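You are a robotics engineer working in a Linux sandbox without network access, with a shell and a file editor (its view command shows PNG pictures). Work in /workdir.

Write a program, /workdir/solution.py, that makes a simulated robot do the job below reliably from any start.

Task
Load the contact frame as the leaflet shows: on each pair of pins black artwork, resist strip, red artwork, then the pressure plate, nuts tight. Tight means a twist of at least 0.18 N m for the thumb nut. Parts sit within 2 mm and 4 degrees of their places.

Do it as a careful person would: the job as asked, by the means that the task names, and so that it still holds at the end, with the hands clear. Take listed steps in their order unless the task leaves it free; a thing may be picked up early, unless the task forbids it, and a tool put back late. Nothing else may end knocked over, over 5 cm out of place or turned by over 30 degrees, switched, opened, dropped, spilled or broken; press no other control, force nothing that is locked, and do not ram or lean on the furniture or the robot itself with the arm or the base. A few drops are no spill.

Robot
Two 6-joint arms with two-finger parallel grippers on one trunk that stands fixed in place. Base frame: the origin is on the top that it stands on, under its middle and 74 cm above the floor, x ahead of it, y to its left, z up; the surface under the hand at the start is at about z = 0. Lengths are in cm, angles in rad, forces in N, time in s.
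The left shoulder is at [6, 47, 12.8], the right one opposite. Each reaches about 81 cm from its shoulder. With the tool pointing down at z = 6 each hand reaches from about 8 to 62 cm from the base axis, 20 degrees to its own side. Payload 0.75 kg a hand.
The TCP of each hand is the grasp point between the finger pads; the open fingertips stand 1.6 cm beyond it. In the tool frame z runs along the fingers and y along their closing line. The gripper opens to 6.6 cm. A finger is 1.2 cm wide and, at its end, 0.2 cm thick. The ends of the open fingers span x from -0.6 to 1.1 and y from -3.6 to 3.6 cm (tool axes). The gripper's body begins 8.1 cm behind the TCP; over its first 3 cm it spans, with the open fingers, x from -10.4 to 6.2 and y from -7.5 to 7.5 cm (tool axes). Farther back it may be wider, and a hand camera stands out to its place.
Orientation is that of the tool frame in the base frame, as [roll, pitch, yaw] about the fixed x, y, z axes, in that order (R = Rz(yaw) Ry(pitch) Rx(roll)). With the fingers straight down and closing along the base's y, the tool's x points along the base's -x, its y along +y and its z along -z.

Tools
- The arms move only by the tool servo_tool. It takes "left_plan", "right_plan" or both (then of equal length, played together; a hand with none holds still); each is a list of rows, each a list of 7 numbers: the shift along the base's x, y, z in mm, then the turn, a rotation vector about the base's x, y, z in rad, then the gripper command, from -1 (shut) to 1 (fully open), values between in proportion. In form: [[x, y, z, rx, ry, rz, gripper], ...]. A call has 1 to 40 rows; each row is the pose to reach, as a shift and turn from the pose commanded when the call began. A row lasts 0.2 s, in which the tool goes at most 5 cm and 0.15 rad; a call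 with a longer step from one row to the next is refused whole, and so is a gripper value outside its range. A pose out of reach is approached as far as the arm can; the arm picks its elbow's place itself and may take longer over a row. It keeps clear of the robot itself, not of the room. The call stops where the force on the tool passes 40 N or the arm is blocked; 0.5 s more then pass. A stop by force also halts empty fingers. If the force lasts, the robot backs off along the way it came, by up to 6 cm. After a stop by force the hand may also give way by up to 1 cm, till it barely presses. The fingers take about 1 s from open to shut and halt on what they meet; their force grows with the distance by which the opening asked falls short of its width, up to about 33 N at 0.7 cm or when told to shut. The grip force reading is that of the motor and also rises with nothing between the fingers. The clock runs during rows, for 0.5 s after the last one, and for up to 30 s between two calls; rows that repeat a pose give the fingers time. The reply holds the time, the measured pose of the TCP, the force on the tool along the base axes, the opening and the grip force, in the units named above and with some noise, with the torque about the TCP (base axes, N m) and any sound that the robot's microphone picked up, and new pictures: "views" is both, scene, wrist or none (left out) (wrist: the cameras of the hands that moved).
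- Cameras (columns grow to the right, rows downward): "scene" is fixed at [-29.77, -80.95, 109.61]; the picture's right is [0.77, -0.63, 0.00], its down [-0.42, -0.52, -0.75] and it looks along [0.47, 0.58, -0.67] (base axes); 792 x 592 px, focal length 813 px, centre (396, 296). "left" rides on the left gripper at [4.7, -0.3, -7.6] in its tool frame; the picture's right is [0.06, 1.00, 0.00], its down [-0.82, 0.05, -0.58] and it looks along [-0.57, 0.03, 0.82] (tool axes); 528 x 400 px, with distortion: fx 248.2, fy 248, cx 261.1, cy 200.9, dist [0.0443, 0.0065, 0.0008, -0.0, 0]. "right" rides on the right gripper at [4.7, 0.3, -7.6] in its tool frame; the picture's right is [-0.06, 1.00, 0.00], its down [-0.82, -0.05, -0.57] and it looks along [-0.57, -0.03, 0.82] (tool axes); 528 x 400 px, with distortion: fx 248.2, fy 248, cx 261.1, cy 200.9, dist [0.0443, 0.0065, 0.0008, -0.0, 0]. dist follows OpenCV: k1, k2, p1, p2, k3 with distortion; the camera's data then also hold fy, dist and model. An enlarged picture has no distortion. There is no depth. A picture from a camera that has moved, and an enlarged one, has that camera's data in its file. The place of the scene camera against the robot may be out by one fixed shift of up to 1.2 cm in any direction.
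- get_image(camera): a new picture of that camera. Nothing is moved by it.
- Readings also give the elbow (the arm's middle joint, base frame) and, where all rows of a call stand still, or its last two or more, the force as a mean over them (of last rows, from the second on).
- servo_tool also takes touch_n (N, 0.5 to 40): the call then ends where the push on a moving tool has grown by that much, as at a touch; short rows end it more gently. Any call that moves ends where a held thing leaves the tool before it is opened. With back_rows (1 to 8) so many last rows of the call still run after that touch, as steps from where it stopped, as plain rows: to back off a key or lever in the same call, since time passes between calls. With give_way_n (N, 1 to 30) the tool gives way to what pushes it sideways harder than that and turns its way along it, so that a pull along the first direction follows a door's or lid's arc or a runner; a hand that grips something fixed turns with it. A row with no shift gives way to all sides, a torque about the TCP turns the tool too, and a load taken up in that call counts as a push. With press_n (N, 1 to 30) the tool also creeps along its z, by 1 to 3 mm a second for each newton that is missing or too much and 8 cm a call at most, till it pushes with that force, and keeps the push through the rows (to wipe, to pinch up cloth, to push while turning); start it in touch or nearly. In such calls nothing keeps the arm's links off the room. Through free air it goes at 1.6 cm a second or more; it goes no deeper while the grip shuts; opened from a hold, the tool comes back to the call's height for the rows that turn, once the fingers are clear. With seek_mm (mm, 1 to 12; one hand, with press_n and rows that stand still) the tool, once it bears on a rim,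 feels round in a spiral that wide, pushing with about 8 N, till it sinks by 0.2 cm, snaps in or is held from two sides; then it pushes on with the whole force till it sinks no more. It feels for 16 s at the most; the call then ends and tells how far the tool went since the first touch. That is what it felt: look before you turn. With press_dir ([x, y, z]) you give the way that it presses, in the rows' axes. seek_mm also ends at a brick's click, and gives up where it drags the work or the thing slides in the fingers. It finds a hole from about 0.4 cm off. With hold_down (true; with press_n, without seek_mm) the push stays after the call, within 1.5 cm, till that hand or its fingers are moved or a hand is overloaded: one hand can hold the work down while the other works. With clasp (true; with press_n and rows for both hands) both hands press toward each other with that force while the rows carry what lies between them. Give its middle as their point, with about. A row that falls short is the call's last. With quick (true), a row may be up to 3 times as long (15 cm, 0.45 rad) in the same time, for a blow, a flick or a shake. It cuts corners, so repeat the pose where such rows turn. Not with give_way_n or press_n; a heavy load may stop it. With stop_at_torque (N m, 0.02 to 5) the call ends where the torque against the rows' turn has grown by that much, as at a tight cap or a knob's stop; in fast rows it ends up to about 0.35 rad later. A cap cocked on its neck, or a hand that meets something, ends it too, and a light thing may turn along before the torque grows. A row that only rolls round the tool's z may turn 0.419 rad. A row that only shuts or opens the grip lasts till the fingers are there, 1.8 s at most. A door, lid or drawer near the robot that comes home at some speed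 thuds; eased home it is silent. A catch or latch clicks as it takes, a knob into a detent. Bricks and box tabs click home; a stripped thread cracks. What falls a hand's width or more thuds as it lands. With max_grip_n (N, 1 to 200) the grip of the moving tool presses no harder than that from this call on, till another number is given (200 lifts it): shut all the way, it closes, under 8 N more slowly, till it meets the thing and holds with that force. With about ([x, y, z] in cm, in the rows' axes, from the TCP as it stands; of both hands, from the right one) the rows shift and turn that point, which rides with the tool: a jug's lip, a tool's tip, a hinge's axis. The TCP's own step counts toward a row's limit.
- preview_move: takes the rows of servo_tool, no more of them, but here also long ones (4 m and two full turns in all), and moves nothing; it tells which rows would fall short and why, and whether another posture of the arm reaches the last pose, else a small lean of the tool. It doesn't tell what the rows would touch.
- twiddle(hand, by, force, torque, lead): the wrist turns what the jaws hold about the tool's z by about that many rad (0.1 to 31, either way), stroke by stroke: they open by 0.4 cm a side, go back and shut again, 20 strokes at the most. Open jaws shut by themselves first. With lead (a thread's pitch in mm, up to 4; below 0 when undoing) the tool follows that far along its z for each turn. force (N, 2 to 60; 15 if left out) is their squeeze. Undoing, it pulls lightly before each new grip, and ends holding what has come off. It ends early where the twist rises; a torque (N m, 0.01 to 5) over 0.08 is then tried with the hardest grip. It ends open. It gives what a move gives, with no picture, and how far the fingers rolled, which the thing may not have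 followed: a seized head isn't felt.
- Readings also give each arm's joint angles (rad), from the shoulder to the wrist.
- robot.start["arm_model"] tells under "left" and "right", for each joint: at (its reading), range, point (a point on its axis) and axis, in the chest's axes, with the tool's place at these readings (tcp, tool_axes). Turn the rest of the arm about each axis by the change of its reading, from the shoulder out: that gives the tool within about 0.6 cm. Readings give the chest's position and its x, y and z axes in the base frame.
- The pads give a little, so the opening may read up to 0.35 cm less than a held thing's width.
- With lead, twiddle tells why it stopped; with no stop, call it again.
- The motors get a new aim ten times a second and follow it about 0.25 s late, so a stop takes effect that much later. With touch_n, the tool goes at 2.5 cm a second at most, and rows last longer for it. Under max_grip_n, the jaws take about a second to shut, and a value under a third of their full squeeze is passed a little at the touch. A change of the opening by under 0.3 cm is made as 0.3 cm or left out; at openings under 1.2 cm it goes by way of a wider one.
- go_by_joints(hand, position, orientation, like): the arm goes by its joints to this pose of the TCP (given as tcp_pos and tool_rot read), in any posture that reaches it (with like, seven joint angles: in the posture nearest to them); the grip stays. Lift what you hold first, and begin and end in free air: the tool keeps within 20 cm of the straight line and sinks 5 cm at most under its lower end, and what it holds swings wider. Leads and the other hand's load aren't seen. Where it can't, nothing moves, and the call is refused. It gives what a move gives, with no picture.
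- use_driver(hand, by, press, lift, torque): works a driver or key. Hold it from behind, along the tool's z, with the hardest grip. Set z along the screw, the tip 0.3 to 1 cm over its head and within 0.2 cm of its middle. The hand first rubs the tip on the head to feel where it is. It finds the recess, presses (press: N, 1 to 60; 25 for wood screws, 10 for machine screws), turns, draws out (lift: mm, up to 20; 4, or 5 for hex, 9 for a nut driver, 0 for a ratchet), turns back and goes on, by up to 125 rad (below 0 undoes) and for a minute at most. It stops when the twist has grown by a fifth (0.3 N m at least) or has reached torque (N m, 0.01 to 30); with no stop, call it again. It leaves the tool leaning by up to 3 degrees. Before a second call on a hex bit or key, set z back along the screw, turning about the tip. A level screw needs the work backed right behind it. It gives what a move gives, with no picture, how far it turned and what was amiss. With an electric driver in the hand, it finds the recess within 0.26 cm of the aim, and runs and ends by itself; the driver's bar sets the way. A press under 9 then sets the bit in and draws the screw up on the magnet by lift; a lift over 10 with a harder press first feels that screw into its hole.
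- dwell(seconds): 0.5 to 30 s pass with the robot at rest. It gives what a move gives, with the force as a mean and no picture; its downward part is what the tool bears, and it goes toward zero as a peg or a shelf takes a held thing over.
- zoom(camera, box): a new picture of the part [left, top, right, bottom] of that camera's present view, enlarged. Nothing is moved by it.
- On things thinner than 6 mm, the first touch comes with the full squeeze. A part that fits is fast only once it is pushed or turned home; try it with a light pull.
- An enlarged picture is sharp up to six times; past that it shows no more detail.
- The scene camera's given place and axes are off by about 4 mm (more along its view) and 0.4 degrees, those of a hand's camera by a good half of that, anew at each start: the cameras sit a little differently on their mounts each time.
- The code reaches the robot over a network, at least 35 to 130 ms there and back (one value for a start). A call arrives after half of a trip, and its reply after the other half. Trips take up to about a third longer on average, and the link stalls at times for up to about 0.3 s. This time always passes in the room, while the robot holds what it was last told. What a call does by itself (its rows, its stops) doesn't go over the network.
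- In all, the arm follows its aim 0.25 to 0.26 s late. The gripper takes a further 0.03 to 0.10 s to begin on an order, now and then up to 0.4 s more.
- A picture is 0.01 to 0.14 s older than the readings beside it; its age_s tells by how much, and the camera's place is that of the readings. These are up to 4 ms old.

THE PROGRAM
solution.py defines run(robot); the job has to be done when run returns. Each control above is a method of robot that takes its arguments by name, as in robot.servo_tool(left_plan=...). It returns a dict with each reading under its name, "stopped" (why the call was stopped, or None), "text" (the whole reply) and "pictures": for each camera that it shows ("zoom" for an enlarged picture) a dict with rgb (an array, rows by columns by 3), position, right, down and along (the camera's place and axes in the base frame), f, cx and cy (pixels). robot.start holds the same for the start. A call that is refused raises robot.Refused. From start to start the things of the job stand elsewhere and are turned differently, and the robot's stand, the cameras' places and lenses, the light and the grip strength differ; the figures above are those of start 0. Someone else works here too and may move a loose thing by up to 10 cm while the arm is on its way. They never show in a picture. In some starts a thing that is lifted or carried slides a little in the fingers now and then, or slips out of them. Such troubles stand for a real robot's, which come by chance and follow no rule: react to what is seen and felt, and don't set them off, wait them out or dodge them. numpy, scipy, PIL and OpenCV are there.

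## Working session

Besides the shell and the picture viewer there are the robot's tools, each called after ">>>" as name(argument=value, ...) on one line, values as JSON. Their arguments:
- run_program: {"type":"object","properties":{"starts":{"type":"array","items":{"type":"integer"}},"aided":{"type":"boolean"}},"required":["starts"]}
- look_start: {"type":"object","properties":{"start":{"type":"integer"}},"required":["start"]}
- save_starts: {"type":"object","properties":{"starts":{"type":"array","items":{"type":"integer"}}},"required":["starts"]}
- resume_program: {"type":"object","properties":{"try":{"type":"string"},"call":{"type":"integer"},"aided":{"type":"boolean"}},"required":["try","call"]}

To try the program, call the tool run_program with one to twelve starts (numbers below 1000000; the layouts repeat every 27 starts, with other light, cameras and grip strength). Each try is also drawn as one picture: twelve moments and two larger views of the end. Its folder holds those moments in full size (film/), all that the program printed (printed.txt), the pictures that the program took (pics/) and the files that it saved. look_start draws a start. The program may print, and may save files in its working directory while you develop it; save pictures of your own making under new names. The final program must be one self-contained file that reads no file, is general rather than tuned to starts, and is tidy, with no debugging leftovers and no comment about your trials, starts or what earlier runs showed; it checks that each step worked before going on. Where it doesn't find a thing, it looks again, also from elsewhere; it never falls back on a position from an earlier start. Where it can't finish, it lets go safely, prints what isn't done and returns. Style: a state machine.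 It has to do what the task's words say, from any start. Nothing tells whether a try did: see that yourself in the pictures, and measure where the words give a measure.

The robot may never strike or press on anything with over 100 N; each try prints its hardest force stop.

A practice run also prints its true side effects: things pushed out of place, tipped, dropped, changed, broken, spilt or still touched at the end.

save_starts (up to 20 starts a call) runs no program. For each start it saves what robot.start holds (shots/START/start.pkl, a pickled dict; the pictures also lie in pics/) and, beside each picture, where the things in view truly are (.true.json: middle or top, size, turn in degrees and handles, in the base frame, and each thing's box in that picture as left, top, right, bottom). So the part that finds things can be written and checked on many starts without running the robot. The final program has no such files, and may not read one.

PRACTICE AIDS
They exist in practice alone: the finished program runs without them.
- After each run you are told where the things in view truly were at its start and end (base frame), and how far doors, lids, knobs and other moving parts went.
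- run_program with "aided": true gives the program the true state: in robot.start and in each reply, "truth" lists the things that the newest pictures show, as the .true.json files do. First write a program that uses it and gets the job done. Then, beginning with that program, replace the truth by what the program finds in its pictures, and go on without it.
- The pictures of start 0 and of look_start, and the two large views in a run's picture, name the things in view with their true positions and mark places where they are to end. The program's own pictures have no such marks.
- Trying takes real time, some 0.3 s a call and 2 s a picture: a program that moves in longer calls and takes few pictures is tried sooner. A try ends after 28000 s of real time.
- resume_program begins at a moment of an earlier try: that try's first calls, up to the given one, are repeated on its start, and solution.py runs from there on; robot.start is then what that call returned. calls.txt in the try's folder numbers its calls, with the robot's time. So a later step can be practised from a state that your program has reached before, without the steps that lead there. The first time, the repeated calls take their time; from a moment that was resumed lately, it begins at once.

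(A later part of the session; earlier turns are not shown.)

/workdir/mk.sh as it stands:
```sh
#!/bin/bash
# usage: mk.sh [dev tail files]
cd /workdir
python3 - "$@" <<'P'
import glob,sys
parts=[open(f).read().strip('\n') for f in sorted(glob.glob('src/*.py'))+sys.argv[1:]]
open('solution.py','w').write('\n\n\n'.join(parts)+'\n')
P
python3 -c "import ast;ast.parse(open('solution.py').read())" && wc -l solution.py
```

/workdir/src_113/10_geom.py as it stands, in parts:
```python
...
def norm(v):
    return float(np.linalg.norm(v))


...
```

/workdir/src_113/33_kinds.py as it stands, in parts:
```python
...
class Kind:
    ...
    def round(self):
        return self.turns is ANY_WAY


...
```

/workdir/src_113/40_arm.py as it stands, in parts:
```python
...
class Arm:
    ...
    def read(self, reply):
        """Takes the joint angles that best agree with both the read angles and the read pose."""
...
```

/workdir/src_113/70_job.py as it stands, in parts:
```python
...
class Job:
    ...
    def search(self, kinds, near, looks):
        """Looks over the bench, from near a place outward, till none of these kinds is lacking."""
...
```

```bash
cd /workdir && sed -n 440,640p runs/118_start1052/log.txt | cut -c1-170; ls -d runs/*1052 runs/*1051; cat x_resume.py x_twist.py; cat slides.py
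```

```text
[677]    set_fingers (4.8, None) -> 4.82 tips[31.07 26.99  4.72]
[681]    fit d140 Nut s0.78 v1.00 d11 [ 0.05 -0.04 -0.06] [ 0.04 -0.04  0.  ]
[681]    sight nut at [30.85 26.94  4.3 ]
[683]    settle miss 0.05 0.07
[684]    set_fingers (0, 200) -> 2.45 tips[30.97 26.7   4.87]
[685]    roll -2.65 q6 -2.65 tw 0.00 open 2.45 [30.9  26.94  4.74]
[686]    set_fingers (4.8, None) -> 4.82 tips[31.15 26.95  4.76]
[690]    fit d141 Nut s0.84 v1.00 d11 [-0.05 -0.03 -0.06] [ 0.01 -0.04  0.  ]
[690]    sight nut at [30.85 26.91  4.24]
[690]    settle miss 0.04 0.03
[691]    set_fingers (0, 200) -> 2.45 tips[30.98 26.68  4.78]
[693]    roll -2.65 q6 -2.64 tw -0.01 open 2.45 [30.9  26.96  4.61]
[694]    set_fingers (4.8, None) -> 4.82 tips[31.1  26.94  4.58]
[698]    fit d142 Nut s0.84 v1.00 d11 [-0.04 -0.05 -0.07] [-0.01 -0.07  0.  ]
[698]    sight nut at [30.86 26.91  4.18]
[698]    settle miss 0.04 0.05
[699]    set_fingers (0, 200) -> 2.45 tips[30.98 26.73  4.64]
[702]    knurl 2.8 truth 99.0
[703]    roll 2.55 q6 2.55 tw -0.06 open 2.45 [30.85 26.92  4.6 ]
[704]    knurl 3.9 truth 94.0
[705]    roll 2.45 q6 2.45 tw -0.03 open 2.45 [30.85 26.93  4.59]
[706]    knurl 4.5 truth 89.0
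[707]    roll 2.34 q6 2.35 tw 0.01 open 2.45 [30.85 26.91  4.57]
[708]    knurl 4.7 truth 83.0
[708]    tighten None
[709]    roll -2.65 q6 -2.64 tw 0.02 open 2.45 [30.88 26.96  4.45]
[710]    set_fingers (4.8, None) -> 4.82 tips[31.09 26.93  4.42]
[714]    fit d143 Nut s0.87 v1.00 d11 [-0.04 -0.03  0.05] [0.01 0.01 0.  ]
[714]    sight nut at [30.84 26.94  4.05]
[714]    settle miss 0.02 0.10
[715]    set_fingers (0, 200) -> 2.45 tips[30.96 26.74  4.43]
[718]    knurl 6.6 truth 160.0
[719]    roll 2.55 q6 2.55 tw 0.00 open 2.45 [30.85 26.95  4.43]
[720]    knurl 7.1 truth 155.0
[721]    roll 2.45 q6 2.45 tw 0.04 open 2.45 [30.85 26.93  4.41]
[722]    knurl 7.2 truth 149.0
[723]    roll 2.35 q6 2.35 tw 0.00 open 2.45 [30.85 26.93  4.41]
[724]    knurl 7.4 truth 144.0
[724]    tighten None
[725] REPLY stopped in row 20 (left hand): the torque grew by the amount asked; the commanded pose is now the measured one []
[725]    roll -2.65 q6 0.03 tw -0.12 open 2.45 [30.76 27.01  4.32]
[726]    set_fingers (4.8, None) -> 4.82 tips[30.6  27.07  4.31]
[730]    fit d144 Nut s0.76 v1.00 d11 [ 0.02  0.02 -0.01] [-0.04 -0.05 -0.  ]
[730]    sight nut at [30.79 27.01  3.92]
[734]    settle miss 0.04 0.02
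[734]       go [ 0.16 -0.18  0.3 ] dq[  8.7  12.1 -26.8 -11.3  32.2  25.6] lead[-10.  -39.   32.3  12.6 -37.5 -26.5] q[ 0.65 -0.    2.16 -0.03  0.97  2.66]
[734]       go [-0.04  0.19  0.08] dq[ 0.4 -0.8 -2.1 -7.9 10.9 16.4] lead[-11.9 -36.   31.7  19.6 -41.4 -40.1] q[ 0.64 -0.02  2.19 -0.03  0.95  2.65]
[734]       go [-0.02  0.1  -0.08] dq[-1.2 -0.8  4.1 -1.9 -3.3  3.2] lead[ -9.7  -6.7  26.7  19.6 -33.5 -37.3] q[ 0.64 -0.02  2.2  -0.02  0.93  2.64]
[734]       go [-0.04 -0.01  0.02] dq[-1.3 -0.4 -0.5  4.2  2.1 -9.1] lead[ -5.5  -6.7  11.9  14.5 -28.1 -26.5] q[ 0.64 -0.02  2.19 -0.02  0.94  2.63]
[735]    set_fingers (0, 200) -> 2.45 tips[30.88 26.86  4.48]
[738]    knurl -3.0 truth 13.0
[739]    roll 2.52 q6 2.54 tw 0.25 open 2.45 [30.78 27.08  4.47]
[740]    knurl -1.1 truth 10.0
[741]    roll 2.44 q6 2.47 tw 0.33 open 2.45 [30.78 27.07  4.45]
[742]    knurl -0.2 truth 7.0
[743]    roll 2.36 q6 2.39 tw 0.28 open 2.45 [30.8  27.07  4.45]
[744]    knurl 0.8 truth 4.0
[745]    roll 2.29 q6 2.31 tw 0.31 open 2.48 [30.81 27.08  4.45]
[746]    knurl 3.0 truth 2.0
[747]    roll 2.21 q6 2.23 tw 0.22 open 2.48 [30.81 27.09  4.4 ]
[748]    knurl 7.2 truth 1.0
[749]    roll 2.13 q6 2.15 tw 0.18 open 2.48 [30.82 27.12  4.33]
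[750]    knurl -2.8 truth 1.0
[751]    roll 2.04 q6 2.05 tw 0.13 open 2.48 [30.82 27.14  4.33]
[752]    knurl 2.2 truth 1.0
[752]    tighten 0.3308390753081881
[753]    set_fingers (4.8, None) -> 4.79 tips[30.83 26.93  4.36]
[754] SCREW t=940 left  
[755]    first_allowed left n24 k0 cost0.0 tips[31.3 16.9 14.8] head-30 lean15
[759]    fit d145 Frame s0.78 v0.83 d25 [-0.05 -0.01 -0.04] [-0.01 -0.03  0.02]
[763]    fit d146 Nut s0.78 v1.00 d13 [ 0.07 -0.02 -0.13] [-0.02 -0.02 -0.  ]
[763]    sight nut at [30.87  6.9   4.14]
[768]    fit d147 Nut s0.81 v1.00 d11 [-0.01 -0.04 -0.03] [ 0.07 -0.08  0.  ]
[768]    sight nut at [30.84  6.93  4.11]
[772]    settle miss 0.04 0.04
[772]       go [ 0.02 -0.12  0.08] dq[ 0.3 -2.5  1.3  2.  -6.2 -1.6] lead[ -4.3 -10.4  15.6  11.9 -32.  -21.3] q[ 1.01  0.41  1.56 -0.02  1.13  2.65]
[772]       go [ 0.08 -0.01 -0.04] dq[-1.   1.2 -0.6 -0.9 -1.9 -1.3] lead[ -3.3 -12.6  16.5   8.  -23.6 -15.4] q[ 1.01  0.42  1.56 -0.02  1.13  2.65]
[772]       go [-0.09  0.17 -0.04] dq[-0.3  1.3 -0.8 -0.1  9.8  3.7] lead[ -0.4 -53.   20.8  13.2 -34.4 -19.5] q[ 1.01  0.42  1.56 -0.02  1.15  2.65]
[772]       go [0.01 0.03 0.04] dq[-0.6  0.  -1.4 -0.2  2.9 -3.3] lead[ -1.5 -52.4  34.   12.1 -40.9 -18.3] q[ 1.01  0.42  1.56 -0.02  1.14  2.64]
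[773]    set_fingers (0, 200) -> 2.45 tips[30.89  6.7   4.7 ]
[776]    knurl -3.7 truth 49.0
[777]    roll 2.54 q6 2.54 tw 0.02 open 2.45 [30.85  6.92  4.68]
[778]    knurl -1.8 truth 45.0
[779]    roll 2.44 q6 2.45 tw 0.03 open 2.45 [30.83  6.92  4.67]
[780]    knurl -1.4 truth 40.0
[781]    roll 2.34 q6 2.35 tw 0.04 open 2.45 [30.83  6.93  4.67]
[782]    knurl -1.3 truth 35.0
[782]    tighten None
[783] REPLY stopped in row 36 (left hand): the torque grew by the amount asked; the commanded pose is now the measured one []
[783]    roll -2.65 q6 -2.00 tw -0.17 open 2.45 [30.85  6.95  4.54]
[784]    set_fingers (4.8, None) -> 4.82 tips[31.07  6.97  4.59]
[788]    fit d148 Nut s0.99 v1.00 d12 [ 0.01 -0.06 -0.01] [-0.08 -0.05 -0.  ]
[788]    sight nut at [30.84  6.89  4.06]
[793]    settle miss 0.04 0.08
[793]       go [ 0.15 -0.41  0.99] dq[ -9.   -0.9 -34.   25.8  32.4  -9.5] lead[ 13.4 -20.1  36.8 -28.8 -40.2  12.4] q[1.   0.42 1.52 0.   1.17 2.65]
[793]       go [-0.14 -0.05  0.1 ] dq[-1.2 -0.3 -3.1 10.1  6.3 -2.4] lead[ 13.8 -12.5  36.9 -31.9 -41.9  16.8] q[ 1.01  0.42  1.55 -0.01  1.14  2.66]
[793]       go [-0.13  0.03 -0.09] dq[-0.  -0.6  4.4  4.5 -2.   1.4] lead[ 13.3 -21.8  31.2 -31.9 -36.8  15.2] q[ 1.01  0.42  1.56 -0.02  1.13  2.66]
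[793]       go [-0.05  0.09 -0.06] dq[ 0.1 -0.5  3.  -0.6  0.1 -0.9] lead[ 11.6 -11.9  13.2 -29.1 -29.   10.9] q[ 1.01  0.42  1.56 -0.02  1.14  2.66]
[793]       go [-0.04  0.    0.08] dq[ 1.2 -0.9 -1.3 -0.9  3.6  1.5] lead[ 10.4 -21.1  16.  -26.8 -34.4  14.4] q[ 1.01  0.42  1.56 -0.02  1.14  2.66]
[794]    set_fingers (0, 200) -> 2.45 tips[30.87  6.65  4.67]
[797]    knurl 6.8 truth 148.0
[798]    roll 2.56 q6 2.58 tw 0.24 open 2.45 [30.84  6.89  4.66]
[799]    knurl 6.6 truth 143.0
[800]    roll 2.48 q6 2.50 tw 0.22 open 2.45 [30.83  6.86  4.66]
[801]    knurl 6.7 truth 139.0
[802]    roll 2.39 q6 2.42 tw 0.24 open 2.45 [30.84  6.87  4.65]
[803]    knurl 6.9 truth 134.0
[804]    roll 2.31 q6 2.33 tw 0.23 open 2.45 [30.83  6.88  4.65]
[805]    knurl 7.0 truth 129.0
[806]    roll 2.23 q6 2.25 tw 0.23 open 2.45 [30.83  6.86  4.65]
[807]    knurl 7.1 truth 125.0
[808]    roll 2.15 q6 2.17 tw 0.26 open 2.45 [30.81  6.87  4.64]
[809]    knurl 7.4 truth 120.0
[810]    roll 2.06 q6 2.09 tw 0.26 open 2.45 [30.8   6.88  4.63]
[811]    knurl -7.1 truth 116.0
[812]    roll 1.98 q6 2.01 tw 0.28 open 2.45 [30.79  6.87  4.62]
[813]    knurl -6.6 truth 112.0
[814]    roll 1.90 q6 1.93 tw 0.30 open 2.45 [30.78  6.86  4.61]
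[815]    knurl -5.9 truth 108.0
[816]    roll 1.82 q6 1.85 tw 0.28 open 2.48 [30.75  6.85  4.59]
[817]    knurl -4.3 truth 105.0
[818]    roll 1.75 q6 1.77 tw 0.23 open 2.48 [30.66  6.77  4.58]
[819]    knurl 0.0 truth 105.0
[819]    tighten 0.29969782954688073
[820]    set_fingers (4.8, None) -> 4.79 tips[30.44  6.69  4.69]
[824]    fit d149 Nut s0.97 v1.00 d11 [ 0.03 -0.02  0.09] [-0.1  -0.32 -0.  ]
[824]    sight nut at [30.83  6.96  4.02]
[827]    settle miss 0.06 0.07
[828]    set_fingers (0, 200) -> 2.45 tips[30.82  6.78  4.58]
[831]    knurl -0.5 truth 105.0
[832]    roll 2.37 q6 2.39 tw 0.27 open 2.45 [30.86  7.01  4.56]
[833]    knurl 0.7 truth 101.0
[834]    roll 2.29 q6 2.31 tw 0.33 open 2.45 [30.85  7.01  4.55]
[835]    knurl 1.5 truth 98.0
[836]    roll 2.21 q6 2.24 tw 0.36 open 2.45 [30.86  6.98  4.55]
[837]    knurl 2.2 truth 94.0
[838]    roll 2.14 q6 2.16 tw 0.22 open 2.48 [30.85  6.97  4.52]
[839]    knurl 4.3 truth 92.0
[840]    roll 2.06 q6 2.08 tw 0.25 open 2.48 [30.86  6.99  4.44]
[841]    knurl -6.2 truth 92.0
[842]    roll 1.98 q6 2.00 tw 0.23 open 2.48 [30.88  7.    4.47]
[843]    knurl -1.7 truth 91.0
[844]    roll 1.89 q6 1.90 tw 0.07 open 2.48 [30.89  7.02  4.4 ]
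[845]    knurl 3.7 truth 91.0
[845]    tighten 0.3646211637639578
[846]    set_fingers (4.8, None) -> 4.79 tips[30.68  6.9   4.17]
[847] SCREW t=1025 left  
[848]    first_allowed left n24 k0 cost0.0 tips[31.3 16.9 14.9] head-30 lean15
[852]    fit d150 Frame s0.79 v0.85 d25 [ 0.05  0.01 -0.05] [-0.   -0.03  0.01]
[856]    fit d151 Nut s0.96 v1.00 d14 [ 0.09 -0.01 -0.14] [-0.11  0.   -0.  ]
[856]    sight nut at [30.88 26.91  4.11]
[861]    fit d152 Nut s0.93 v1.00 d11 [-0.04  0.04 -0.03] [-0.01 -0.   -0.  ]
[861]    sight nut at [30.84 26.92  4.07]
[863]    settle miss 0.05 0.06
[864]    set_fingers (0, 200) -> 2.48 tips[30.96 26.71  4.51]
[867]    knurl -6.6 truth 1.0
[868]    roll 2.54 q6 2.54 tw 0.04 open 2.48 [30.84 26.92  4.46]
[869]    knurl -0.7 truth 1.0
[870]    roll 2.44 q6 2.45 tw 0.05 open 2.45 [30.83 26.9   4.4 ]
[871]    knurl 4.7 truth 1.0
[872]    roll 2.34 q6 2.36 tw 0.25 open 2.45 [30.85 26.9   4.36]
[873]    knurl -5.7 truth 1.0
[874]    roll 2.26 q6 2.28 tw 0.28 open 2.45 [30.85 26.82  4.39]
[875]    knurl -1.0 truth 1.0
[875]    tighten 0.2772423120182125
[876]    set_fingers (4.8, None) -> 4.75 tips[30.83 26.54  4.4 ]
[880]    fit d153 Nut s0.93 v1.00 d11 [ 0.02 -0.02  0.03] [-0.04 -0.14 -0.  ]
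[880]    sight nut at [30.83 26.92  4.04]
[882]    settle miss 0.05 0.09
[883]    set_fingers (0, 200) -> 2.45 tips[30.92 26.69  4.59]
[886]    knurl -1.0 truth 1.0
[887]    roll 2.37 q6 2.39 tw 0.31 open 2.45 [30.81 26.93  4.55]
[888]    knurl 3.9 truth 1.0
[889]    roll 2.29 q6 2.31 tw 0.27 open 2.45 [30.83 26.84  4.54]
[890]    knurl -6.7 truth 1.0
[891]    roll 2.20 q6 2.23 tw 0.37 open 2.48 [30.83 26.75  4.51]
[892]    knurl -2.2 truth 1.0
[892]    tighten 0.3749922283885294
[893]    set_fingers (4.8, None) -> 4.75 tips[30.81 26.57  4.5 ]
[894] INSPECT t=1062 left  
[895]    first_allowed left n24 k0 cost0.0 tips[31.3 16.9 14.8] head-30 lean15
[898]    fit d154 Frame s0.77 v0.84 d25 [-0.03  0.01 -0.05] [ 0.01 -0.03 -0.02]
[899]    first_allowed left n24 k0 cost0.0 tips[31.3 16.9 16. ] head-30 lean15
[902]    fit d155 Plate s0.93 v0.86 d23 [ 0.01 -0.01 -0.  ] [0.13 0.05 0.16]
[903]    first_allowed left n22 k0 cost1.4 tips[30.3  8.5 11.7] head-60 lean-5
[907]    fit d156 Nut s0.97 v1.00 d18 [-0.02  0.06  0.08] [-0.04 -0.24 -0.  ]
[907]    sight nut at [30.8   6.99  4.03]
[908]    first_allowed left n22 k0 cost1.3 tips[29.5 28.  11.7] head-30 lean-5
[912]    fit d157 Nut s0.96 v1.00 d18 [0.01 0.05 0.16] [-0.08 -0.    0.  ]
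[912]    sight nut at [30.77 26.99  4.12]
[912] LEAVE t=1077 left  
runs/117_start1051
runs/117_start1052
runs/118_start1051
runs/118_start1052
def resumed(robot,n,filled,lift=4.):
    """A job set up in the middle of an earlier try (development only)."""
    now=robot.start; robot.start=pickle.load(open('/workdir/shots/%d/start.pkl'%n,'rb'))
    R=Counting(robot); job=Job(R); now=R.dwell(seconds=.5)
    for h in (job.main,job.helper):
        h.read(now); h.command=h.slack.command(h.q); h.grip=float(np.clip(2*h.opening/6.6-1,-1,1))
    for s in job.bench.seats[:filled]: s.filled=True
    h=job.main; h.go(h.lifted(h.tool,lift)); h.park()
    job.bench.frame.T=flat_pose(31,19,0,0); job.find_frame(); job.calibrate()
    return job
def tr(robot,name,near=None,cams=('left',)):
    for c in cams:
        t=[t for t in robot.get_image(camera=c)['truth'] if t['name']==name and (near is None or norm(np.array(t['centre'][:2])-near[:2])<5)]
        if t: return t[0]
def nut_truth(robot,y):
    t=[t for t in robot.get_image(camera='scene')['truth']+robot.get_image(camera='left')['truth'] if t['name']=='thumb nut' and abs(t['centre'][1]-y)<5]
    return (t[0]['yaw'],t[0]['centre']) if t else None
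def inspect(job):
    h=job.main; h.sight_frame(); log('FRAME',show(job.bench.frame.T))
    for seat in job.bench.seats[-2:]:
        nut=job.bench.seated(seat); h.grip=2*4/6.6-1; h.travel(h.over_nut(nut,3.,0.))
        nut.T=h.camera@h.sight(nut,(.5,.5,.4,.005,.005,.001),.6).T; h.go(h.over_nut(nut))
        nut.T=h.camera@h.sight(nut,(.3,.3,.15,.005,.005,.001),.5).T; h.settle(h.over_nut(nut),(NUT_IN_HAND,),.07,.15); h.set_fingers(0,200)
        q=h.q.copy(); sg=-1 if seat.at[1]<0 else 1; o=[]
        for k in range(14):
            h.play([h.slack.command(q+np.eye(6)[5]*sg*.02*k,.5*np.eye(6)[1])]*4); tq=h.robot.tq
            t=nut_truth(h.robot,nut.at[1]); o.append('%.3f:%.2f:%s'%(h.q[5]-q[5],tq,t and t[0]))
        log('TWIST',sg,t,' '.join(o)); h.set_fingers(4.); h.go(shift(z=3)@h.tool)
    return State.LEAVE
Job.inspect=inspect
import glob,re,sys
for r in sys.argv[1:]:
  for f in sorted(glob.glob(f'/workdir/runs/{r}_*/log.txt')):
    st=None;out=[]
    for l in open(f,errors='ignore'):
        m=re.match(r'\[(\d+)\] ([A-Z_]+) t=(\d+) (\w+) (.*)',l)
        if m: st=m;first=True
        m=re.search(r'fit d\d+ (HeldPin|Nut|Strip|Plate) s(\S+) v\S+ d\d+ \[(.*?)\] \[(.*?)\]',l)
        if m and st and st[2]=='PLACE' and first:
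            first=False
            d=[float(x) for x in m[3].split()]; a=[float(x) for x in m[4].split()]
            if max(map(abs,d))>0.2 or max(map(abs,a[:2]))>4: out.append('%s%s%s'%(m[1],d,[round(x) for x in a]))
        if 'REPLY' in l and 'left the tool' in l: out.append('OUT '+st[5][2:8])
    if out: print(f.split('/')[-2],*out)
```

```bash
cd /workdir && cat runs/117_start1052/printed.txt; wc -l runs/117_start1052/calls.txt; tail -330 runs/117_start1052/calls.txt | cut -c1-150 | grep -v "zoom" | awk 'NR%1==0' | head -260
```

```text
SCREW: the thumb nut is not seen at [30.1 26.9  3.9]
The contact frame is loaded and its nuts are tight.
1015 runs/117_start1052/calls.txt
686 867.8 s servo_tool
688 868.8 s servo_tool
690 869.9 s servo_tool
692 870.9 s servo_tool
694 871.9 s servo_tool
696 880.6 s servo_tool
697 881.8 s servo_tool
698 890.4 s servo_tool
699 891.5 s dwell
700 891.5 s get_image
702 892.4 s servo_tool
703 893.1 s servo_tool
704 893.9 s servo_tool
705 895.1 s servo_tool
706 896.1 s dwell
707 896.2 s get_image
709 897.4 s servo_tool
711 898.4 s servo_tool
713 899.4 s servo_tool
715 907.0 s servo_tool
716 907.8 s servo_tool
717 916.5 s servo_tool
718 917.5 s dwell
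719 917.5 s get_image
721 918.4 s servo_tool
722 919.2 s servo_tool
723 919.9 s servo_tool
724 920.7 s servo_tool
725 921.4 s servo_tool
726 922.6 s servo_tool
727 923.7 s dwell
728 923.7 s get_image
730 924.8 s servo_tool
732 925.9 s servo_tool
734 927.0 s servo_tool
736 928.3 s servo_tool
737 929.3 s servo_tool
738 930.3 s dwell
739 930.4 s get_image
741 931.2 s servo_tool
742 932.0 s servo_tool
743 933.2 s servo_tool
744 934.2 s dwell
745 934.3 s get_image
747 935.3 s servo_tool
749 936.3 s servo_tool
751 937.5 s servo_tool
753 938.5 s servo_tool
755 939.5 s servo_tool
757 940.6 s servo_tool
759 941.6 s servo_tool
761 945.9 s servo_tool
762 947.2 s servo_tool
763 953.8 s servo_tool
764 954.8 s dwell
765 954.9 s get_image
767 956.5 s dwell
768 957.3 s servo_tool
769 957.4 s preview_move
770 962.4 s servo_tool
771 963.5 s dwell
772 963.5 s get_image
773 969.4 s servo_tool
774 970.5 s dwell
775 970.5 s get_image
777 971.8 s servo_tool
778 972.5 s servo_tool
779 973.6 s dwell
780 973.6 s get_image
782 974.5 s servo_tool
783 975.3 s servo_tool
784 976.4 s servo_tool
785 977.5 s dwell
786 977.5 s get_image
788 978.6 s servo_tool
790 979.6 s servo_tool
792 980.6 s servo_tool
794 981.7 s servo_tool
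796 982.5 s servo_tool
797 983.8 s servo_tool
798 984.9 s dwell
799 984.9 s get_image
801 986.0 s servo_tool
802 986.9 s servo_tool
803 988.0 s servo_tool
804 989.1 s dwell
805 989.2 s get_image
807 990.2 s servo_tool
809 991.2 s servo_tool
811 992.3 s servo_tool
813 993.1 s servo_tool
814 994.1 s servo_tool
815 995.1 s dwell
816 995.1 s get_image
818 996.0 s servo_tool
819 997.1 s servo_tool
820 998.2 s dwell
821 998.2 s get_image
823 999.3 s servo_tool
825 1000.3 s servo_tool
827 1001.3 s servo_tool
829 1002.2 s servo_tool
830 1003.3 s servo_tool
831 1004.4 s dwell
832 1004.4 s get_image
834 1005.3 s servo_tool
835 1006.4 s servo_tool
836 1007.5 s dwell
837 1007.5 s get_image
839 1008.6 s servo_tool
841 1009.6 s servo_tool
843 1010.6 s servo_tool
845 1012.0 s servo_tool
846 1012.9 s servo_tool
847 1014.0 s dwell
848 1014.0 s get_image
850 1014.8 s servo_tool
851 1016.0 s servo_tool
852 1017.0 s dwell
853 1017.1 s get_image
855 1018.3 s servo_tool
857 1019.6 s servo_tool
859 1020.6 s servo_tool
861 1022.0 s servo_tool
862 1022.9 s servo_tool
863 1024.0 s dwell
864 1024.1 s get_image
866 1024.9 s servo_tool
867 1025.7 s servo_tool
868 1027.0 s servo_tool
869 1028.1 s dwell
870 1028.2 s get_image
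872 1029.2 s servo_tool
874 1030.3 s servo_tool
876 1031.3 s servo_tool
878 1032.7 s servo_tool
879 1033.4 s servo_tool
880 1033.6 s preview_move
881 1034.9 s servo_tool
882 1038.1 s servo_tool
883 1039.1 s dwell
884 1039.2 s get_image
885 1044.7 s servo_tool
886 1045.7 s dwell
887 1045.8 s get_image
889 1046.6 s servo_tool
890 1047.4 s servo_tool
891 1048.4 s dwell
892 1048.5 s get_image
894 1049.3 s servo_tool
895 1050.1 s servo_tool
896 1051.3 s servo_tool
897 1052.3 s dwell
898 1052.3 s get_image
900 1053.4 s servo_tool
902 1054.4 s servo_tool
904 1055.5 s servo_tool
906 1056.5 s servo_tool
908 1057.6 s servo_tool
910 1058.6 s servo_tool
912 1059.7 s servo_tool
914 1060.7 s servo_tool
916 1061.7 s servo_tool
918 1062.8 s servo_tool
920 1063.8 s servo_tool
922 1064.8 s servo_tool
924 1065.8 s servo_tool
926 1066.8 s servo_tool
928 1067.7 s servo_tool
929 1072.0 s servo_tool
930 1073.2 s dwell
931 1073.2 s get_image
933 1074.0 s servo_tool
934 1075.2 s servo_tool
935 1076.3 s dwell
936 1076.3 s get_image
938 1077.3 s servo_tool
940 1078.4 s servo_tool
942 1079.4 s servo_tool
944 1080.5 s servo_tool
946 1081.5 s servo_tool
948 1082.8 s servo_tool
949 1083.6 s servo_tool
950 1083.8 s preview_move
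951 1084.5 s servo_tool
952 1088.5 s servo_tool
953 1089.5 s dwell
954 1089.6 s get_image
955 1095.2 s servo_tool
956 1096.3 s dwell
957 1096.3 s get_image
959 1097.6 s servo_tool
960 1098.3 s servo_tool
961 1099.4 s dwell
962 1099.4 s get_image
964 1100.3 s servo_tool
965 1101.4 s servo_tool
966 1102.5 s dwell
967 1102.5 s get_image
969 1103.5 s servo_tool
971 1104.6 s servo_tool
973 1105.6 s servo_tool
975 1106.9 s servo_tool
976 1108.1 s servo_tool
977 1109.1 s dwell
978 1109.2 s get_image
980 1110.0 s servo_tool
981 1110.8 s servo_tool
982 1111.5 s servo_tool
983 1112.3 s servo_tool
984 1113.5 s servo_tool
985 1114.5 s dwell
986 1114.6 s get_image
988 1115.7 s servo_tool
990 1116.8 s servo_tool
992 1117.8 s servo_tool
994 1118.6 s servo_tool
995 1119.4 s servo_tool
996 1119.5 s preview_move
997 1120.3 s servo_tool
998 1124.9 s servo_tool
999 1125.9 s dwell
1000 1126.0 s get_image
1001 1126.5 s preview_move
1002 1127.3 s servo_tool
1003 1128.3 s dwell
1004 1128.4 s get_image
1005 1128.6 s preview_move
1006 1130.6 s servo_tool
1007 1131.6 s dwell
1008 1131.6 s get_image
1010 1131.9 s preview_move
1011 1133.8 s servo_tool
1012 1134.9 s dwell
1013 1134.9 s get_image
1015 1137.2 s servo_tool
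```

```bash
cd /workdir && ls runs/117_start1052 runs/117_start1052/film; python3 -c "
from PIL import Image
im=Image.open('runs/117_start1052/film.png'); print(im.size)"; cat shots/1052/*scene.true.json 2>/dev/null | head -c 1500; ls shots | head -80 | tr '\n' ' '
```

```text
runs/117_start1052:
calls.txt
film
film.png
pics
printed.txt
solution.py

runs/117_start1052/film:
00_0s.png
01_39s.png
02_93s.png
03_135s.png
04_187s.png
05_259s.png
06_399s.png
07_558s.png
08_695s.png
09_822s.png
10_1021s.png
11_1137s.png
(1280, 1000)
0 1 10 11 12 13 14 15 16 17 18 19 195 2 20 21 211 22 23 238 24 25 26 265 27 28 29 3 30 31 319 32 33 34 346 35 36 37 38 39 4 5 6 7 77 8 80 82 83 84 9 
```

View /workdir/runs/117_start1052/film.png

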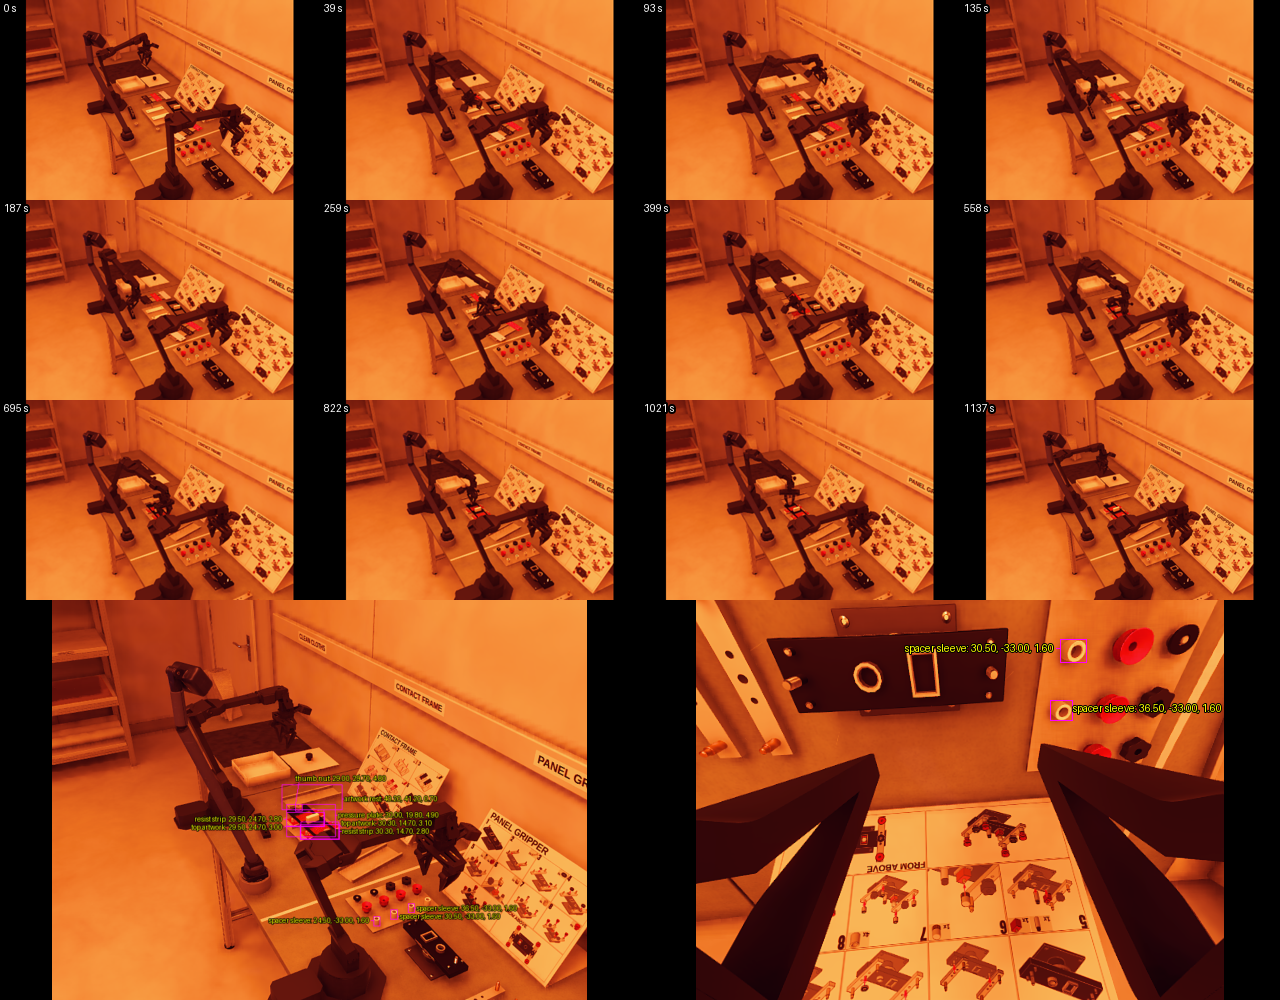

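```bash
cd /workdir && for d in runs/1[01][0-9]_*; do [ -f $d/log.txt ] && awk -v d=$d '/SCREW/{s=1} /INSPECT/{s=0} s&&/RISE/{print d, $0}' $d/log.txt; done | cut -c1-220 | tail -30; ls runs/1[01][0-9]_*/log.txt | wc -l; ls runs/117_start1052/pics | tail -5; python3 -c "
import json,glob
f=sorted(glob.glob('runs/117_start1052/pics/*.json'))[-3]; print(open(f).read()[:700])"
```

```text
runs/102_start192 [811]    RISE [ 0.01 -0.16  0.16] sides [ 0.35 -1.02 -1.1  -0.4  -0.49  0.44] fric [ 3.7 20.   8.8  2.6  4.9  3. ]
runs/102_start319 [752]    RISE [ 0.   -0.   -0.13] sides [-0.42  1.06  0.78 -0.05 -0.56 -0.26] fric [ 2.5 19.3  8.7  2.8  5.3  2.6]
runs/102_start319 [810]    RISE [ 0.05 -0.09  0.15] sides [ 1.44 -0.83 -1.03 -0.18 -1.    1.9 ] fric [ 2.5 19.3  8.7  2.8  5.3  2.7]
runs/102_start373 [993]    RISE [ 0.01 -0.1   0.13] sides [ 0.85 -1.02  1.12  0.99 -1.11  0.01] fric [ 3.2 19.2  9.   2.6  5.2  2.9]
runs/105_start229 [688]    RISE [ 0.07 -0.05  0.16] sides [-0.1   1.01 -1.07  0.71  1.13  0.05] fric [ 2.8 18.9  8.1  2.9  4.6  2.9]
runs/105_start233 [774]    RISE [ 0.03 -0.07  0.16] sides [ 0.03 -1.01 -0.67 -1.13 -1.2   1.01] fric [ 3.5 19.2  6.7  2.4  5.2  3.3]
runs/108_start263 [916]    RISE [-0.06 -0.   -0.17] sides [-0.63  1.05 -0.37  0.19  1.18 -0.4 ] fric [ 2.8 19.4  7.9  2.6  4.6  2.8]
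runs/108_start263 [1097]    RISE [-0.03  0.05 -0.18] sides [ 0.95 -0.01  0.95 -0.75 -0.94  0.7 ] fric [ 2.9 19.4  7.9  2.6  4.6  2.7]
runs/112_start208 [888]    RISE [ 0.   -0.09  0.12] sides [-1.1   0.99 -0.98  0.13 -1.11 -0.74] fric [ 3.2 16.8  8.5  3.   4.8  2.9]
runs/114_start1032 [709]    RISE [-0.02 -0.13  0.17] sides [ 1.31 -0.83 -1.07 -1.54 -1.11  1.53] fric [ 3.9 19.3  8.7  2.9  4.5  3.5]
runs/114_start1048 [1015]    RISE [-0.01  0.03 -0.16] sides [-0.7   1.05  0.93 -1.32 -0.96 -1.87] fric [ 3.1 19.4  9.3  2.9  5.5  3.4]
runs/118_start1051 [808]    RISE [ 0.06 -0.16  0.12] sides [ 1.25 -1.   -1.01 -1.32 -1.06  1.41] fric [ 3.3 19.7  8.9  3.3  4.1  3. ]
runs/118_start1052 [594]    RISE [-0.05  0.01 -0.14] sides [-0.77  1.03  0.9  -0.29 -0.76  0.74] fric [ 2.9 17.8  8.3  2.7  4.1  2.8]
65
994_zoom.png
996_zoom.json
996_zoom.png
998_zoom.json
998_zoom.png
{"position": [30.2, 4.69, 13.63], "right": [-0.9979, 0.0558, -0.033], "down": [0.0272, 0.8235, 0.5666], "along": [0.0588, 0.5645, -0.8234], "f": 1122.6, "cx": 226.2, "cy": 334.2, "age_s": 0.042}
```

```bash
cd /workdir && cat > drift.py <<'E'
import glob,re,sys
import numpy as np
# per traced try: how far each nut's sighted place wanders, strokes, and twists
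for r in sys.argv[1:]:
  for f in sorted(glob.glob(f'/workdir/runs/{r}_*/log.txt')):
    on=False; P={0:[],1:[]}; tw={0:[],1:[]}; last=0; t0=t1=0; shut=[]; st=None; dr=[]; path=[]
    for l in open(f,errors='ignore'):
        m=re.match(r'\[(\d+)\] ([A-Z_]+) t=(\d+)',l)
        if m:
            if m[2]=='SCREW' and not on: t0=int(m[3])
            if m[2]=='SCREW': on=True
            if m[2]=='INSPECT': on=False; t1=int(m[3])
        if not on: continue
        m=re.search(r'sight nut at \[(.*?)\]',l)
        if m:
            p=np.array(m[1].split(),float); last=int(p[1]>19); P[last].append(p); path=[]
        m=re.search(r'roll .* \[(.*?)\]',l)
        if m: path.append(np.array(m[1].split(),float))
        m=re.search(r'tighten ([0-9.]+)',l)
        if m: tw[last].append(round(float(m[1]),2)); dr.append(np.linalg.norm((path[-1]-P[last][-1])[:2]))
    if P[0] and P[1]:
        print(f.split('/')[-2],'moved',*['%.2f'%np.linalg.norm((P[k][-1]-P[k][1])[:2]) for k in P if len(P[k])>1],'t',t1-t0,tw[0],tw[1],'off %.2f'%max(dr+[0]))
E
python3 drift.py '10[0-9]' '11[0-9]' | cut -c1-150
```

```text
102_start192 moved 0.05 0.01 t 533 [0.34] [0.47, 0.34] off 0.18
102_start198 moved 0.05 0.07 t 531 [0.43] [0.44, 0.5] off 0.08
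102_start200 moved 0.04 0.03 t 514 [0.23, 0.44] [0.33, 0.32] off 0.26
102_start208 moved 0.06 0.02 t 552 [0.29, 0.43] [0.36, 0.38] off 0.17
102_start211 moved 0.01 0.06 t 521 [0.48] [0.41, 0.38] off 0.08
102_start238 moved 0.06 0.01 t 494 [0.36] [0.43, 0.37] off 0.15
102_start265 moved 0.05 0.03 t 505 [0.18, 0.39] [0.38, 0.3, 0.36] off 0.21
102_start319 moved 0.05 0.06 t 526 [0.2, 0.34] [0.21, 0.34, 0.28, 0.31] off 0.16
102_start346 moved 0.06 0.05 t 541 [0.21, 0.27, 0.38] [0.26, 0.37, 0.35] off 0.25
102_start373 moved 0.02 0.02 t 501 [0.33] [0.4, 0.35] off 0.26
102_start400 moved 0.02 0.03 t 511 [0.41] [0.38, 0.33] off 0.20
105_start195 moved 0.04 0.05 t 496 [0.35] [0.38, 0.38] off 0.25
105_start206 moved 0.03 0.03 t 523 [0.36] [0.19, 0.39, 0.36] off 0.30
105_start221 moved 0.05 0.05 t 510 [0.43] [0.31, 0.4, 0.39] off 0.23
105_start224 moved 0.02 0.02 t 471 [0.37] [0.47, 0.43] off 0.12
105_start229 moved 0.04 0.05 t 531 [0.37] [0.21, 0.32, 0.27, 0.24, 0.37] off 0.28
105_start230 moved 0.04 0.01 t 545 [0.48] [0.38, 0.36] off 0.15
105_start233 moved 0.02 0.03 t 530 [0.37] [0.43, 0.29, 0.39] off 0.24
105_start238 moved 0.03 0.04 t 504 [0.36] [0.42, 0.34] off 0.11
105_start241 moved 0.05 0.01 t 518 [0.31] [0.43, 0.38] off 0.28
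105_start319 moved 0.03 0.05 t 511 [0.28, 0.33] [0.33, 0.32] off 0.28
105_start400 moved 0.02 0.02 t 507 [0.44] [0.22, 0.42, 0.34] off 0.16
108_start224 moved 0.01 0.08 t 516 [0.4] [0.46, 0.28, 0.39] off 0.19
108_start244 moved 0.02 0.04 t 537 [0.38] [0.24, 0.38, 0.29, 0.33] off 0.37
108_start247 moved 0.04 0.09 t 564 [0.21, 0.28, 0.34] [0.26, 0.27, 0.42, 0.23, 0.35] off 0.33
108_start250 moved 0.03 0.02 t 511 [0.45] [0.43, 0.3, 0.38] off 0.21
108_start252 moved 0.03 0.01 t 537 [0.44] [0.35, 0.37] off 0.14
108_start258 moved 0.04 0.01 t 535 [0.28, 0.31, 0.42] [0.25, 0.42, 0.35] off 0.25
108_start263 moved 0.04 0.08 t 517 [0.36] [0.26, 0.32, 0.21, 0.46] off 0.11
112_start208 moved 0.02 0.01 t 526 [0.38] [0.41, 0.34] off 0.23
112_start238 moved 0.19 0.02 t 509 [0.3, 0.45] [0.44, 0.45] off 0.31
112_start252 moved 0.04 0.02 t 525 [0.44] [0.44, 0.44] off 0.09
112_start263 moved 0.03 0.07 t 551 [0.39] [0.24, 0.27, 0.4, 0.28, 0.35] off 0.26
112_start290 moved 0.02 0.03 t 515 [0.19, 0.39] [0.34, 0.5] off 0.18
112_start317 moved 0.04 0.04 t 532 [0.35] [0.37, 0.17, 0.33] off 0.19
114_start1024 moved 0.03 0.04 t 512 [0.48] [0.34, 0.35] off 0.29
114_start1032 moved 0.04 0.03 t 532 [0.25, 0.37] [0.44, 0.4] off 0.11
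114_start1048 moved 0.05 0.04 t 534 [0.47] [0.28, 0.27, 0.43, 0.42] off 0.20
118_start1051 moved 0.01 0.00 t 520 [0.43] [0.34, 0.29, 0.41] off 0.15
118_start1052 moved 0.05 0.01 t 518 [0.3, 0.36] [0.33, 0.28, 0.37] off 0.22
```

```bash
cd /workdir && cat > x_probe.py <<'E'
def run(robot):
    np.set_printoptions(suppress=True,linewidth=200,precision=3)
    def rd(tag,r):
        print(tag,r['left_tcp_pos'],r['left_tool_rot'],r['left_joint angles'],'F',r['left_wrist_force'],'T',r['left_wrist_torque'],r['left_opening'],r['left_grasp_force'],r['stopped'])
    rd('start',robot.start)
    rd('dwell',robot.dwell(seconds=.5))
    im=robot.get_image(camera='left'); print([(t['name'],t['centre']) for t in im.get('truth',[]) if t['name'] in('thumb nut','pressure plate')])
    rd('shut',robot.servo_tool(left_plan=[[0,0,0,0,0,0,-1]]*3,max_grip_n=200))
    im=robot.get_image(camera='left'); print([(t['name'],t['centre']) for t in im.get('truth',[]) if t['name'] in('thumb nut','pressure plate')])
    g=2*4.8/6.6-1
    rd('open',robot.servo_tool(left_plan=[[0,0,0,0,0,0,g]]))
    for k in range(8):
        rd('up2mm',robot.servo_tool(left_plan=[[0,0,2,0,0,0,g]]*2))
    for k in range(8):
        rd('down2mm',robot.servo_tool(left_plan=[[0,0,-2,0,0,0,g]]*2))
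E
./mk.sh x_probe.py
```

```text
2109 solution.py
```

>>> resume_program(try="117_start1052", call=802, aided=true)

```text
start 1052: the program ran to its end; ended at 1006 s after 21 calls; force stops 0; side effects: none; picture: runs/119_start1052/film.png
truly, at the start (base frame, cm): register pin middle [15.6, 36.2, 2.1], turned 81.0 degrees; register pin middle [14.3, 28.3, 2.1], turned 81.0 degrees; register pin middle [13.6, 24.4, 2.1], turned 81.0 degrees; bottom artwork middle [32.2, 41.2, 1.6], turned 1.0 degrees; resist strip middle [48.2, 41.3, 1.5], turned 1.0 degrees; top artwork middle [40.2, 41.2, 1.6], turned 1.0 degrees; bottom artwork middle [38.2, -7.1, 1.6], turned 13.0 degrees; resist strip middle [30.4, -8.9, 1.5], turned 13.0 degrees; top artwork middle [46.0, -5.4, 1.6], turned 13.0 degrees; pressure plate middle [47.4, 19.8, 1.7], turned -96.0 degrees; thumb nut middle [22.6, 2.5, 0.8], turned 56.0 degrees; thumb nut middle [12.1, 15.0, 0.8], turned 116.0 degrees; leaflet middle [59.9, -51.0, 13.3], turned -90.0 degrees; spacer sleeve middle [42.5, -33.0, 1.6], turned 90.0 degrees; spacer sleeve middle [36.5, -33.0, 1.6], turned 90.0 degrees; spacer sleeve middle [30.5, -33.0, 1.6], turned 90.0 degrees
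truly, at the end (base frame, cm): register pin middle [25.1, 24.1, 2.9], turned 99.0 degrees; bottom artwork middle [30.7, 24.3, 2.5], turned -89.0 degrees; resist strip middle [30.7, 24.2, 2.8], turned 91.0 degrees; top artwork middle [30.7, 24.2, 3.0], turned 91.0 degrees; top artwork middle [30.9, 14.2, 3.1], turned 91.0 degrees; pressure plate middle [30.8, 19.3, 4.9], turned 91.0 degrees; thumb nut middle [30.6, 29.2, 4.8], turned -53.0 degrees; contact frame base middle [30.8, 19.2, 2.7], turned -89.0 degrees; artwork rest middle [40.2, 41.2, 0.7], turned -89.0 degrees; register pin holder middle [14.4, 30.5, 0.7], turned -98.0 degrees; spacer sleeve middle [30.5, -33.0, 1.6], turned 90.0 degrees; spacer sleeve middle [36.5, -33.0, 1.6], turned 90.0 degrees; spacer sleeve middle [24.5, -33.0, 1.6], turned 90.0 degrees; spacer sleeve middle [42.5, -33.0, 1.6], turned 90.0 degrees; bellows cup middle [30.5, -27.5, 2.0], turned -90.0 degrees; bellows cup middle [36.5, -27.5, 2.0], turned -90.0 degrees
.114, -0.009, -1.325] [0.646, -0.028, 0.0, 2.201, -0.019, 0.944, 2.473] F [0.6, -0.2, -4.4] T [-0.11, -0.28, -0.01] 4.82 0.1 None
up2mm [30.3, 29.11, 6.01] [-3.119, -0.002, -1.325] [0.646, -0.028, 0.0, 2.201, -0.019, 0.953, 2.473] F [-0.9, 0.7, -6.3] T [-0.18, -0.28, -0.03] 4.82 0.1 None
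up2mm [30.19, 29.16, 6.05] [-3.122, 0.002, -1.323] [0.646, -0.028, 0.0, 2.199, -0.019, 0.96, 2.473] F [-1.2, 1.5, -6.8] T [-0.13, -0.29, -0.01] 4.82 0.0 None
up2mm [30.2, 29.19, 6.16] [-3.123, 0.002, -1.325] [0.646, -0.031, 0.0, 2.197, -0.019, 0.963, 2.473] F [-2.1, 0.6, -7.7] T [-0.1, -0.28, -0.05] 4.82 0.1 None
up2mm [30.22, 29.16, 6.37] [-3.123, 0.002, -1.325] [0.646, -0.035, 0.0, 2.194, -0.019, 0.972, 2.471] F [-1.5, 1.3, -7.8] T [-0.14, -0.21, -0.04] 4.82 0.0 None
up2mm [30.19, 29.2, 6.54] [-3.124, 0.004, -1.325] [0.646, -0.038, 0.0, 2.192, -0.019, 0.979, 2.471] F [-1.0, 0.4, -7.4] T [-0.11, -0.24, -0.04] 4.82 0.0 None
up2mm [30.24, 29.16, 6.74] [-3.124, 0.004, -1.325] [0.644, -0.04, 0.0, 2.185, -0.019, 0.988, 2.471] F [-1.5, 0.3, -7.5] T [-0.13, -0.22, 0.0] 4.82 0.1 None
up2mm [30.26, 29.16, 6.96] [-3.124, 0.004, -1.325] [0.644, -0.045, 0.0, 2.183, -0.017, 0.993, 2.471] F [-0.7, 1.2, -7.0] T [-0.12, -0.25, -0.03] 4.82 0.0 None
down2mm [30.28, 29.15, 6.99] [-3.122, 0.002, -1.325] [0.644, -0.045, 0.0, 2.182, -0.017, 0.993, 2.471] F [1.6, -1.4, -3.3] T [0.2, 0.17, 0.02] 4.82 0.1 None
down2mm [30.38, 29.07, 6.98] [-3.119, -0.003, -1.324] [0.644, -0.045, 0.0, 2.182, -0.017, 0.988, 2.471] F [1.7, -1.3, -2.1] T [0.15, 0.18, 0.03] 4.82 0.1 None
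down2mm [30.48, 28.99, 6.99] [-3.115, -0.009, -1.325] [0.644, -0.045, 0.0, 2.182, -0.017, 0.981, 2.471] F [3.2, -2.9, 0.4] T [0.19, 0.17, 0.01] 4.82 0.0 None
down2mm [30.58, 28.91, 6.99] [-3.11, -0.014, -1.325] [0.644, -0.045, 0.0, 2.182, -0.017, 0.974, 2.471] F [3.1, -2.2, 1.0] T [0.2, 0.23, -0.04] 4.82 0.0 None
down2mm [30.7, 28.83, 6.98] [-3.106, -0.019, -1.325] [0.644, -0.045, 0.0, 2.183, -0.017, 0.965, 2.471] F [2.2, -3.3, 3.7] T [0.19, 0.18, -0.02] 4.82 0.0 None
down2mm [30.65, 28.84, 6.84] [-3.105, -0.021, -1.325] [0.644, -0.045, 0.0, 2.189, -0.017, 0.958, 2.471] F [2.9, -2.8, 4.1] T [0.22, 0.2, -0.02] 4.82 0.0 None
down2mm [30.71, 28.82, 6.77] [-3.101, -0.025, -1.325] [0.644, -0.045, 0.0, 2.19, -0.017, 0.951, 2.471] F [2.1, -2.1, 5.5] T [0.19, 0.16, -0.02] 4.82 0.0 None
down2mm [30.75, 28.81, 6.61] [-3.101, -0.026, -1.324] [0.644, -0.042, 0.0, 2.192, -0.017, 0.944, 2.471] F [1.8, -0.8, 5.3] T [0.17, 0.19, -0.03] 4.82 0.1 None
```

```bash
cd /workdir && head -12 runs/119_start1052/printed.txt | cut -c1-260; cp final_113.py solution.py && cmp solution.py final_113.py && echo restored
```

```text
start [30.68, 28.98, 5.95] [-3.108, -0.012, -1.319] [0.642, -0.024, 0.0, 2.197, -0.021, 0.937, 2.475] F [6.2, -4.3, -1.5] T [0.01, -0.09, -0.03] 4.75 0.1 None
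dwell [30.65, 28.99, 5.94] [-3.11, -0.012, -1.319] [0.642, -0.024, 0.0, 2.199, -0.021, 0.937, 2.475] F [6.9, -4.1, -1.2] T [0.03, -0.1, -0.01] 4.75 0.0 None
[('pressure plate', [31.0, 19.2, 4.9]), ('thumb nut', [31.0, 9.2, 4.8]), ('thumb nut', [30.8, 29.2, 4.8])]
shut [30.55, 29.0, 5.97] [-3.108, -0.011, -1.325] [0.646, -0.026, 0.0, 2.201, -0.024, 0.937, 2.475] F [-0.5, 0.0, 6.3] T [0.05, -0.01, -0.1] 2.45 24.9 None
[('pressure plate', [30.8, 19.2, 4.9]), ('thumb nut', [31.0, 9.2, 4.8]), ('thumb nut', [30.6, 29.2, 4.8])]
open [30.48, 28.96, 5.95] [-3.112, -0.012, -1.325] [0.646, -0.028, 0.0, 2.201, -0.019, 0.939, 2.473] F [1.8, -1.8, -1.2] T [-0.01, -0.11, -0.02] 4.82 0.0 None
up2mm [30.41, 29.03, 5.96] [-3.114, -0.009, -1.325] [0.646, -0.028, 0.0, 2.201, -0.019, 0.944, 2.473] F [0.6, -0.2, -4.4] T [-0.11, -0.28, -0.01] 4.82 0.1 None
up2mm [30.3, 29.11, 6.01] [-3.119, -0.002, -1.325] [0.646, -0.028, 0.0, 2.201, -0.019, 0.953, 2.473] F [-0.9, 0.7, -6.3] T [-0.18, -0.28, -0.03] 4.82 0.1 None
up2mm [30.19, 29.16, 6.05] [-3.122, 0.002, -1.323] [0.646, -0.028, 0.0, 2.199, -0.019, 0.96, 2.473] F [-1.2, 1.5, -6.8] T [-0.13, -0.29, -0.01] 4.82 0.0 None
up2mm [30.2, 29.19, 6.16] [-3.123, 0.002, -1.325] [0.646, -0.031, 0.0, 2.197, -0.019, 0.963, 2.473] F [-2.1, 0.6, -7.7] T [-0.1, -0.28, -0.05] 4.82 0.1 None
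up2mm [30.22, 29.16, 6.37] [-3.123, 0.002, -1.325] [0.646, -0.035, 0.0, 2.194, -0.019, 0.972, 2.471] F [-1.5, 1.3, -7.8] T [-0.14, -0.21, -0.04] 4.82 0.0 None
up2mm [30.19, 29.2, 6.54] [-3.124, 0.004, -1.325] [0.646, -0.038, 0.0, 2.192, -0.019, 0.979, 2.471] F [-1.0, 0.4, -7.4] T [-0.11, -0.24, -0.04] 4.82 0.0 None
restored
```

>>> save_starts(starts=[1052])

```text
shots/1052: start.pkl, pics/000_scene.true.json, pics/000_right.true.json, pics/000_left.true.json
```

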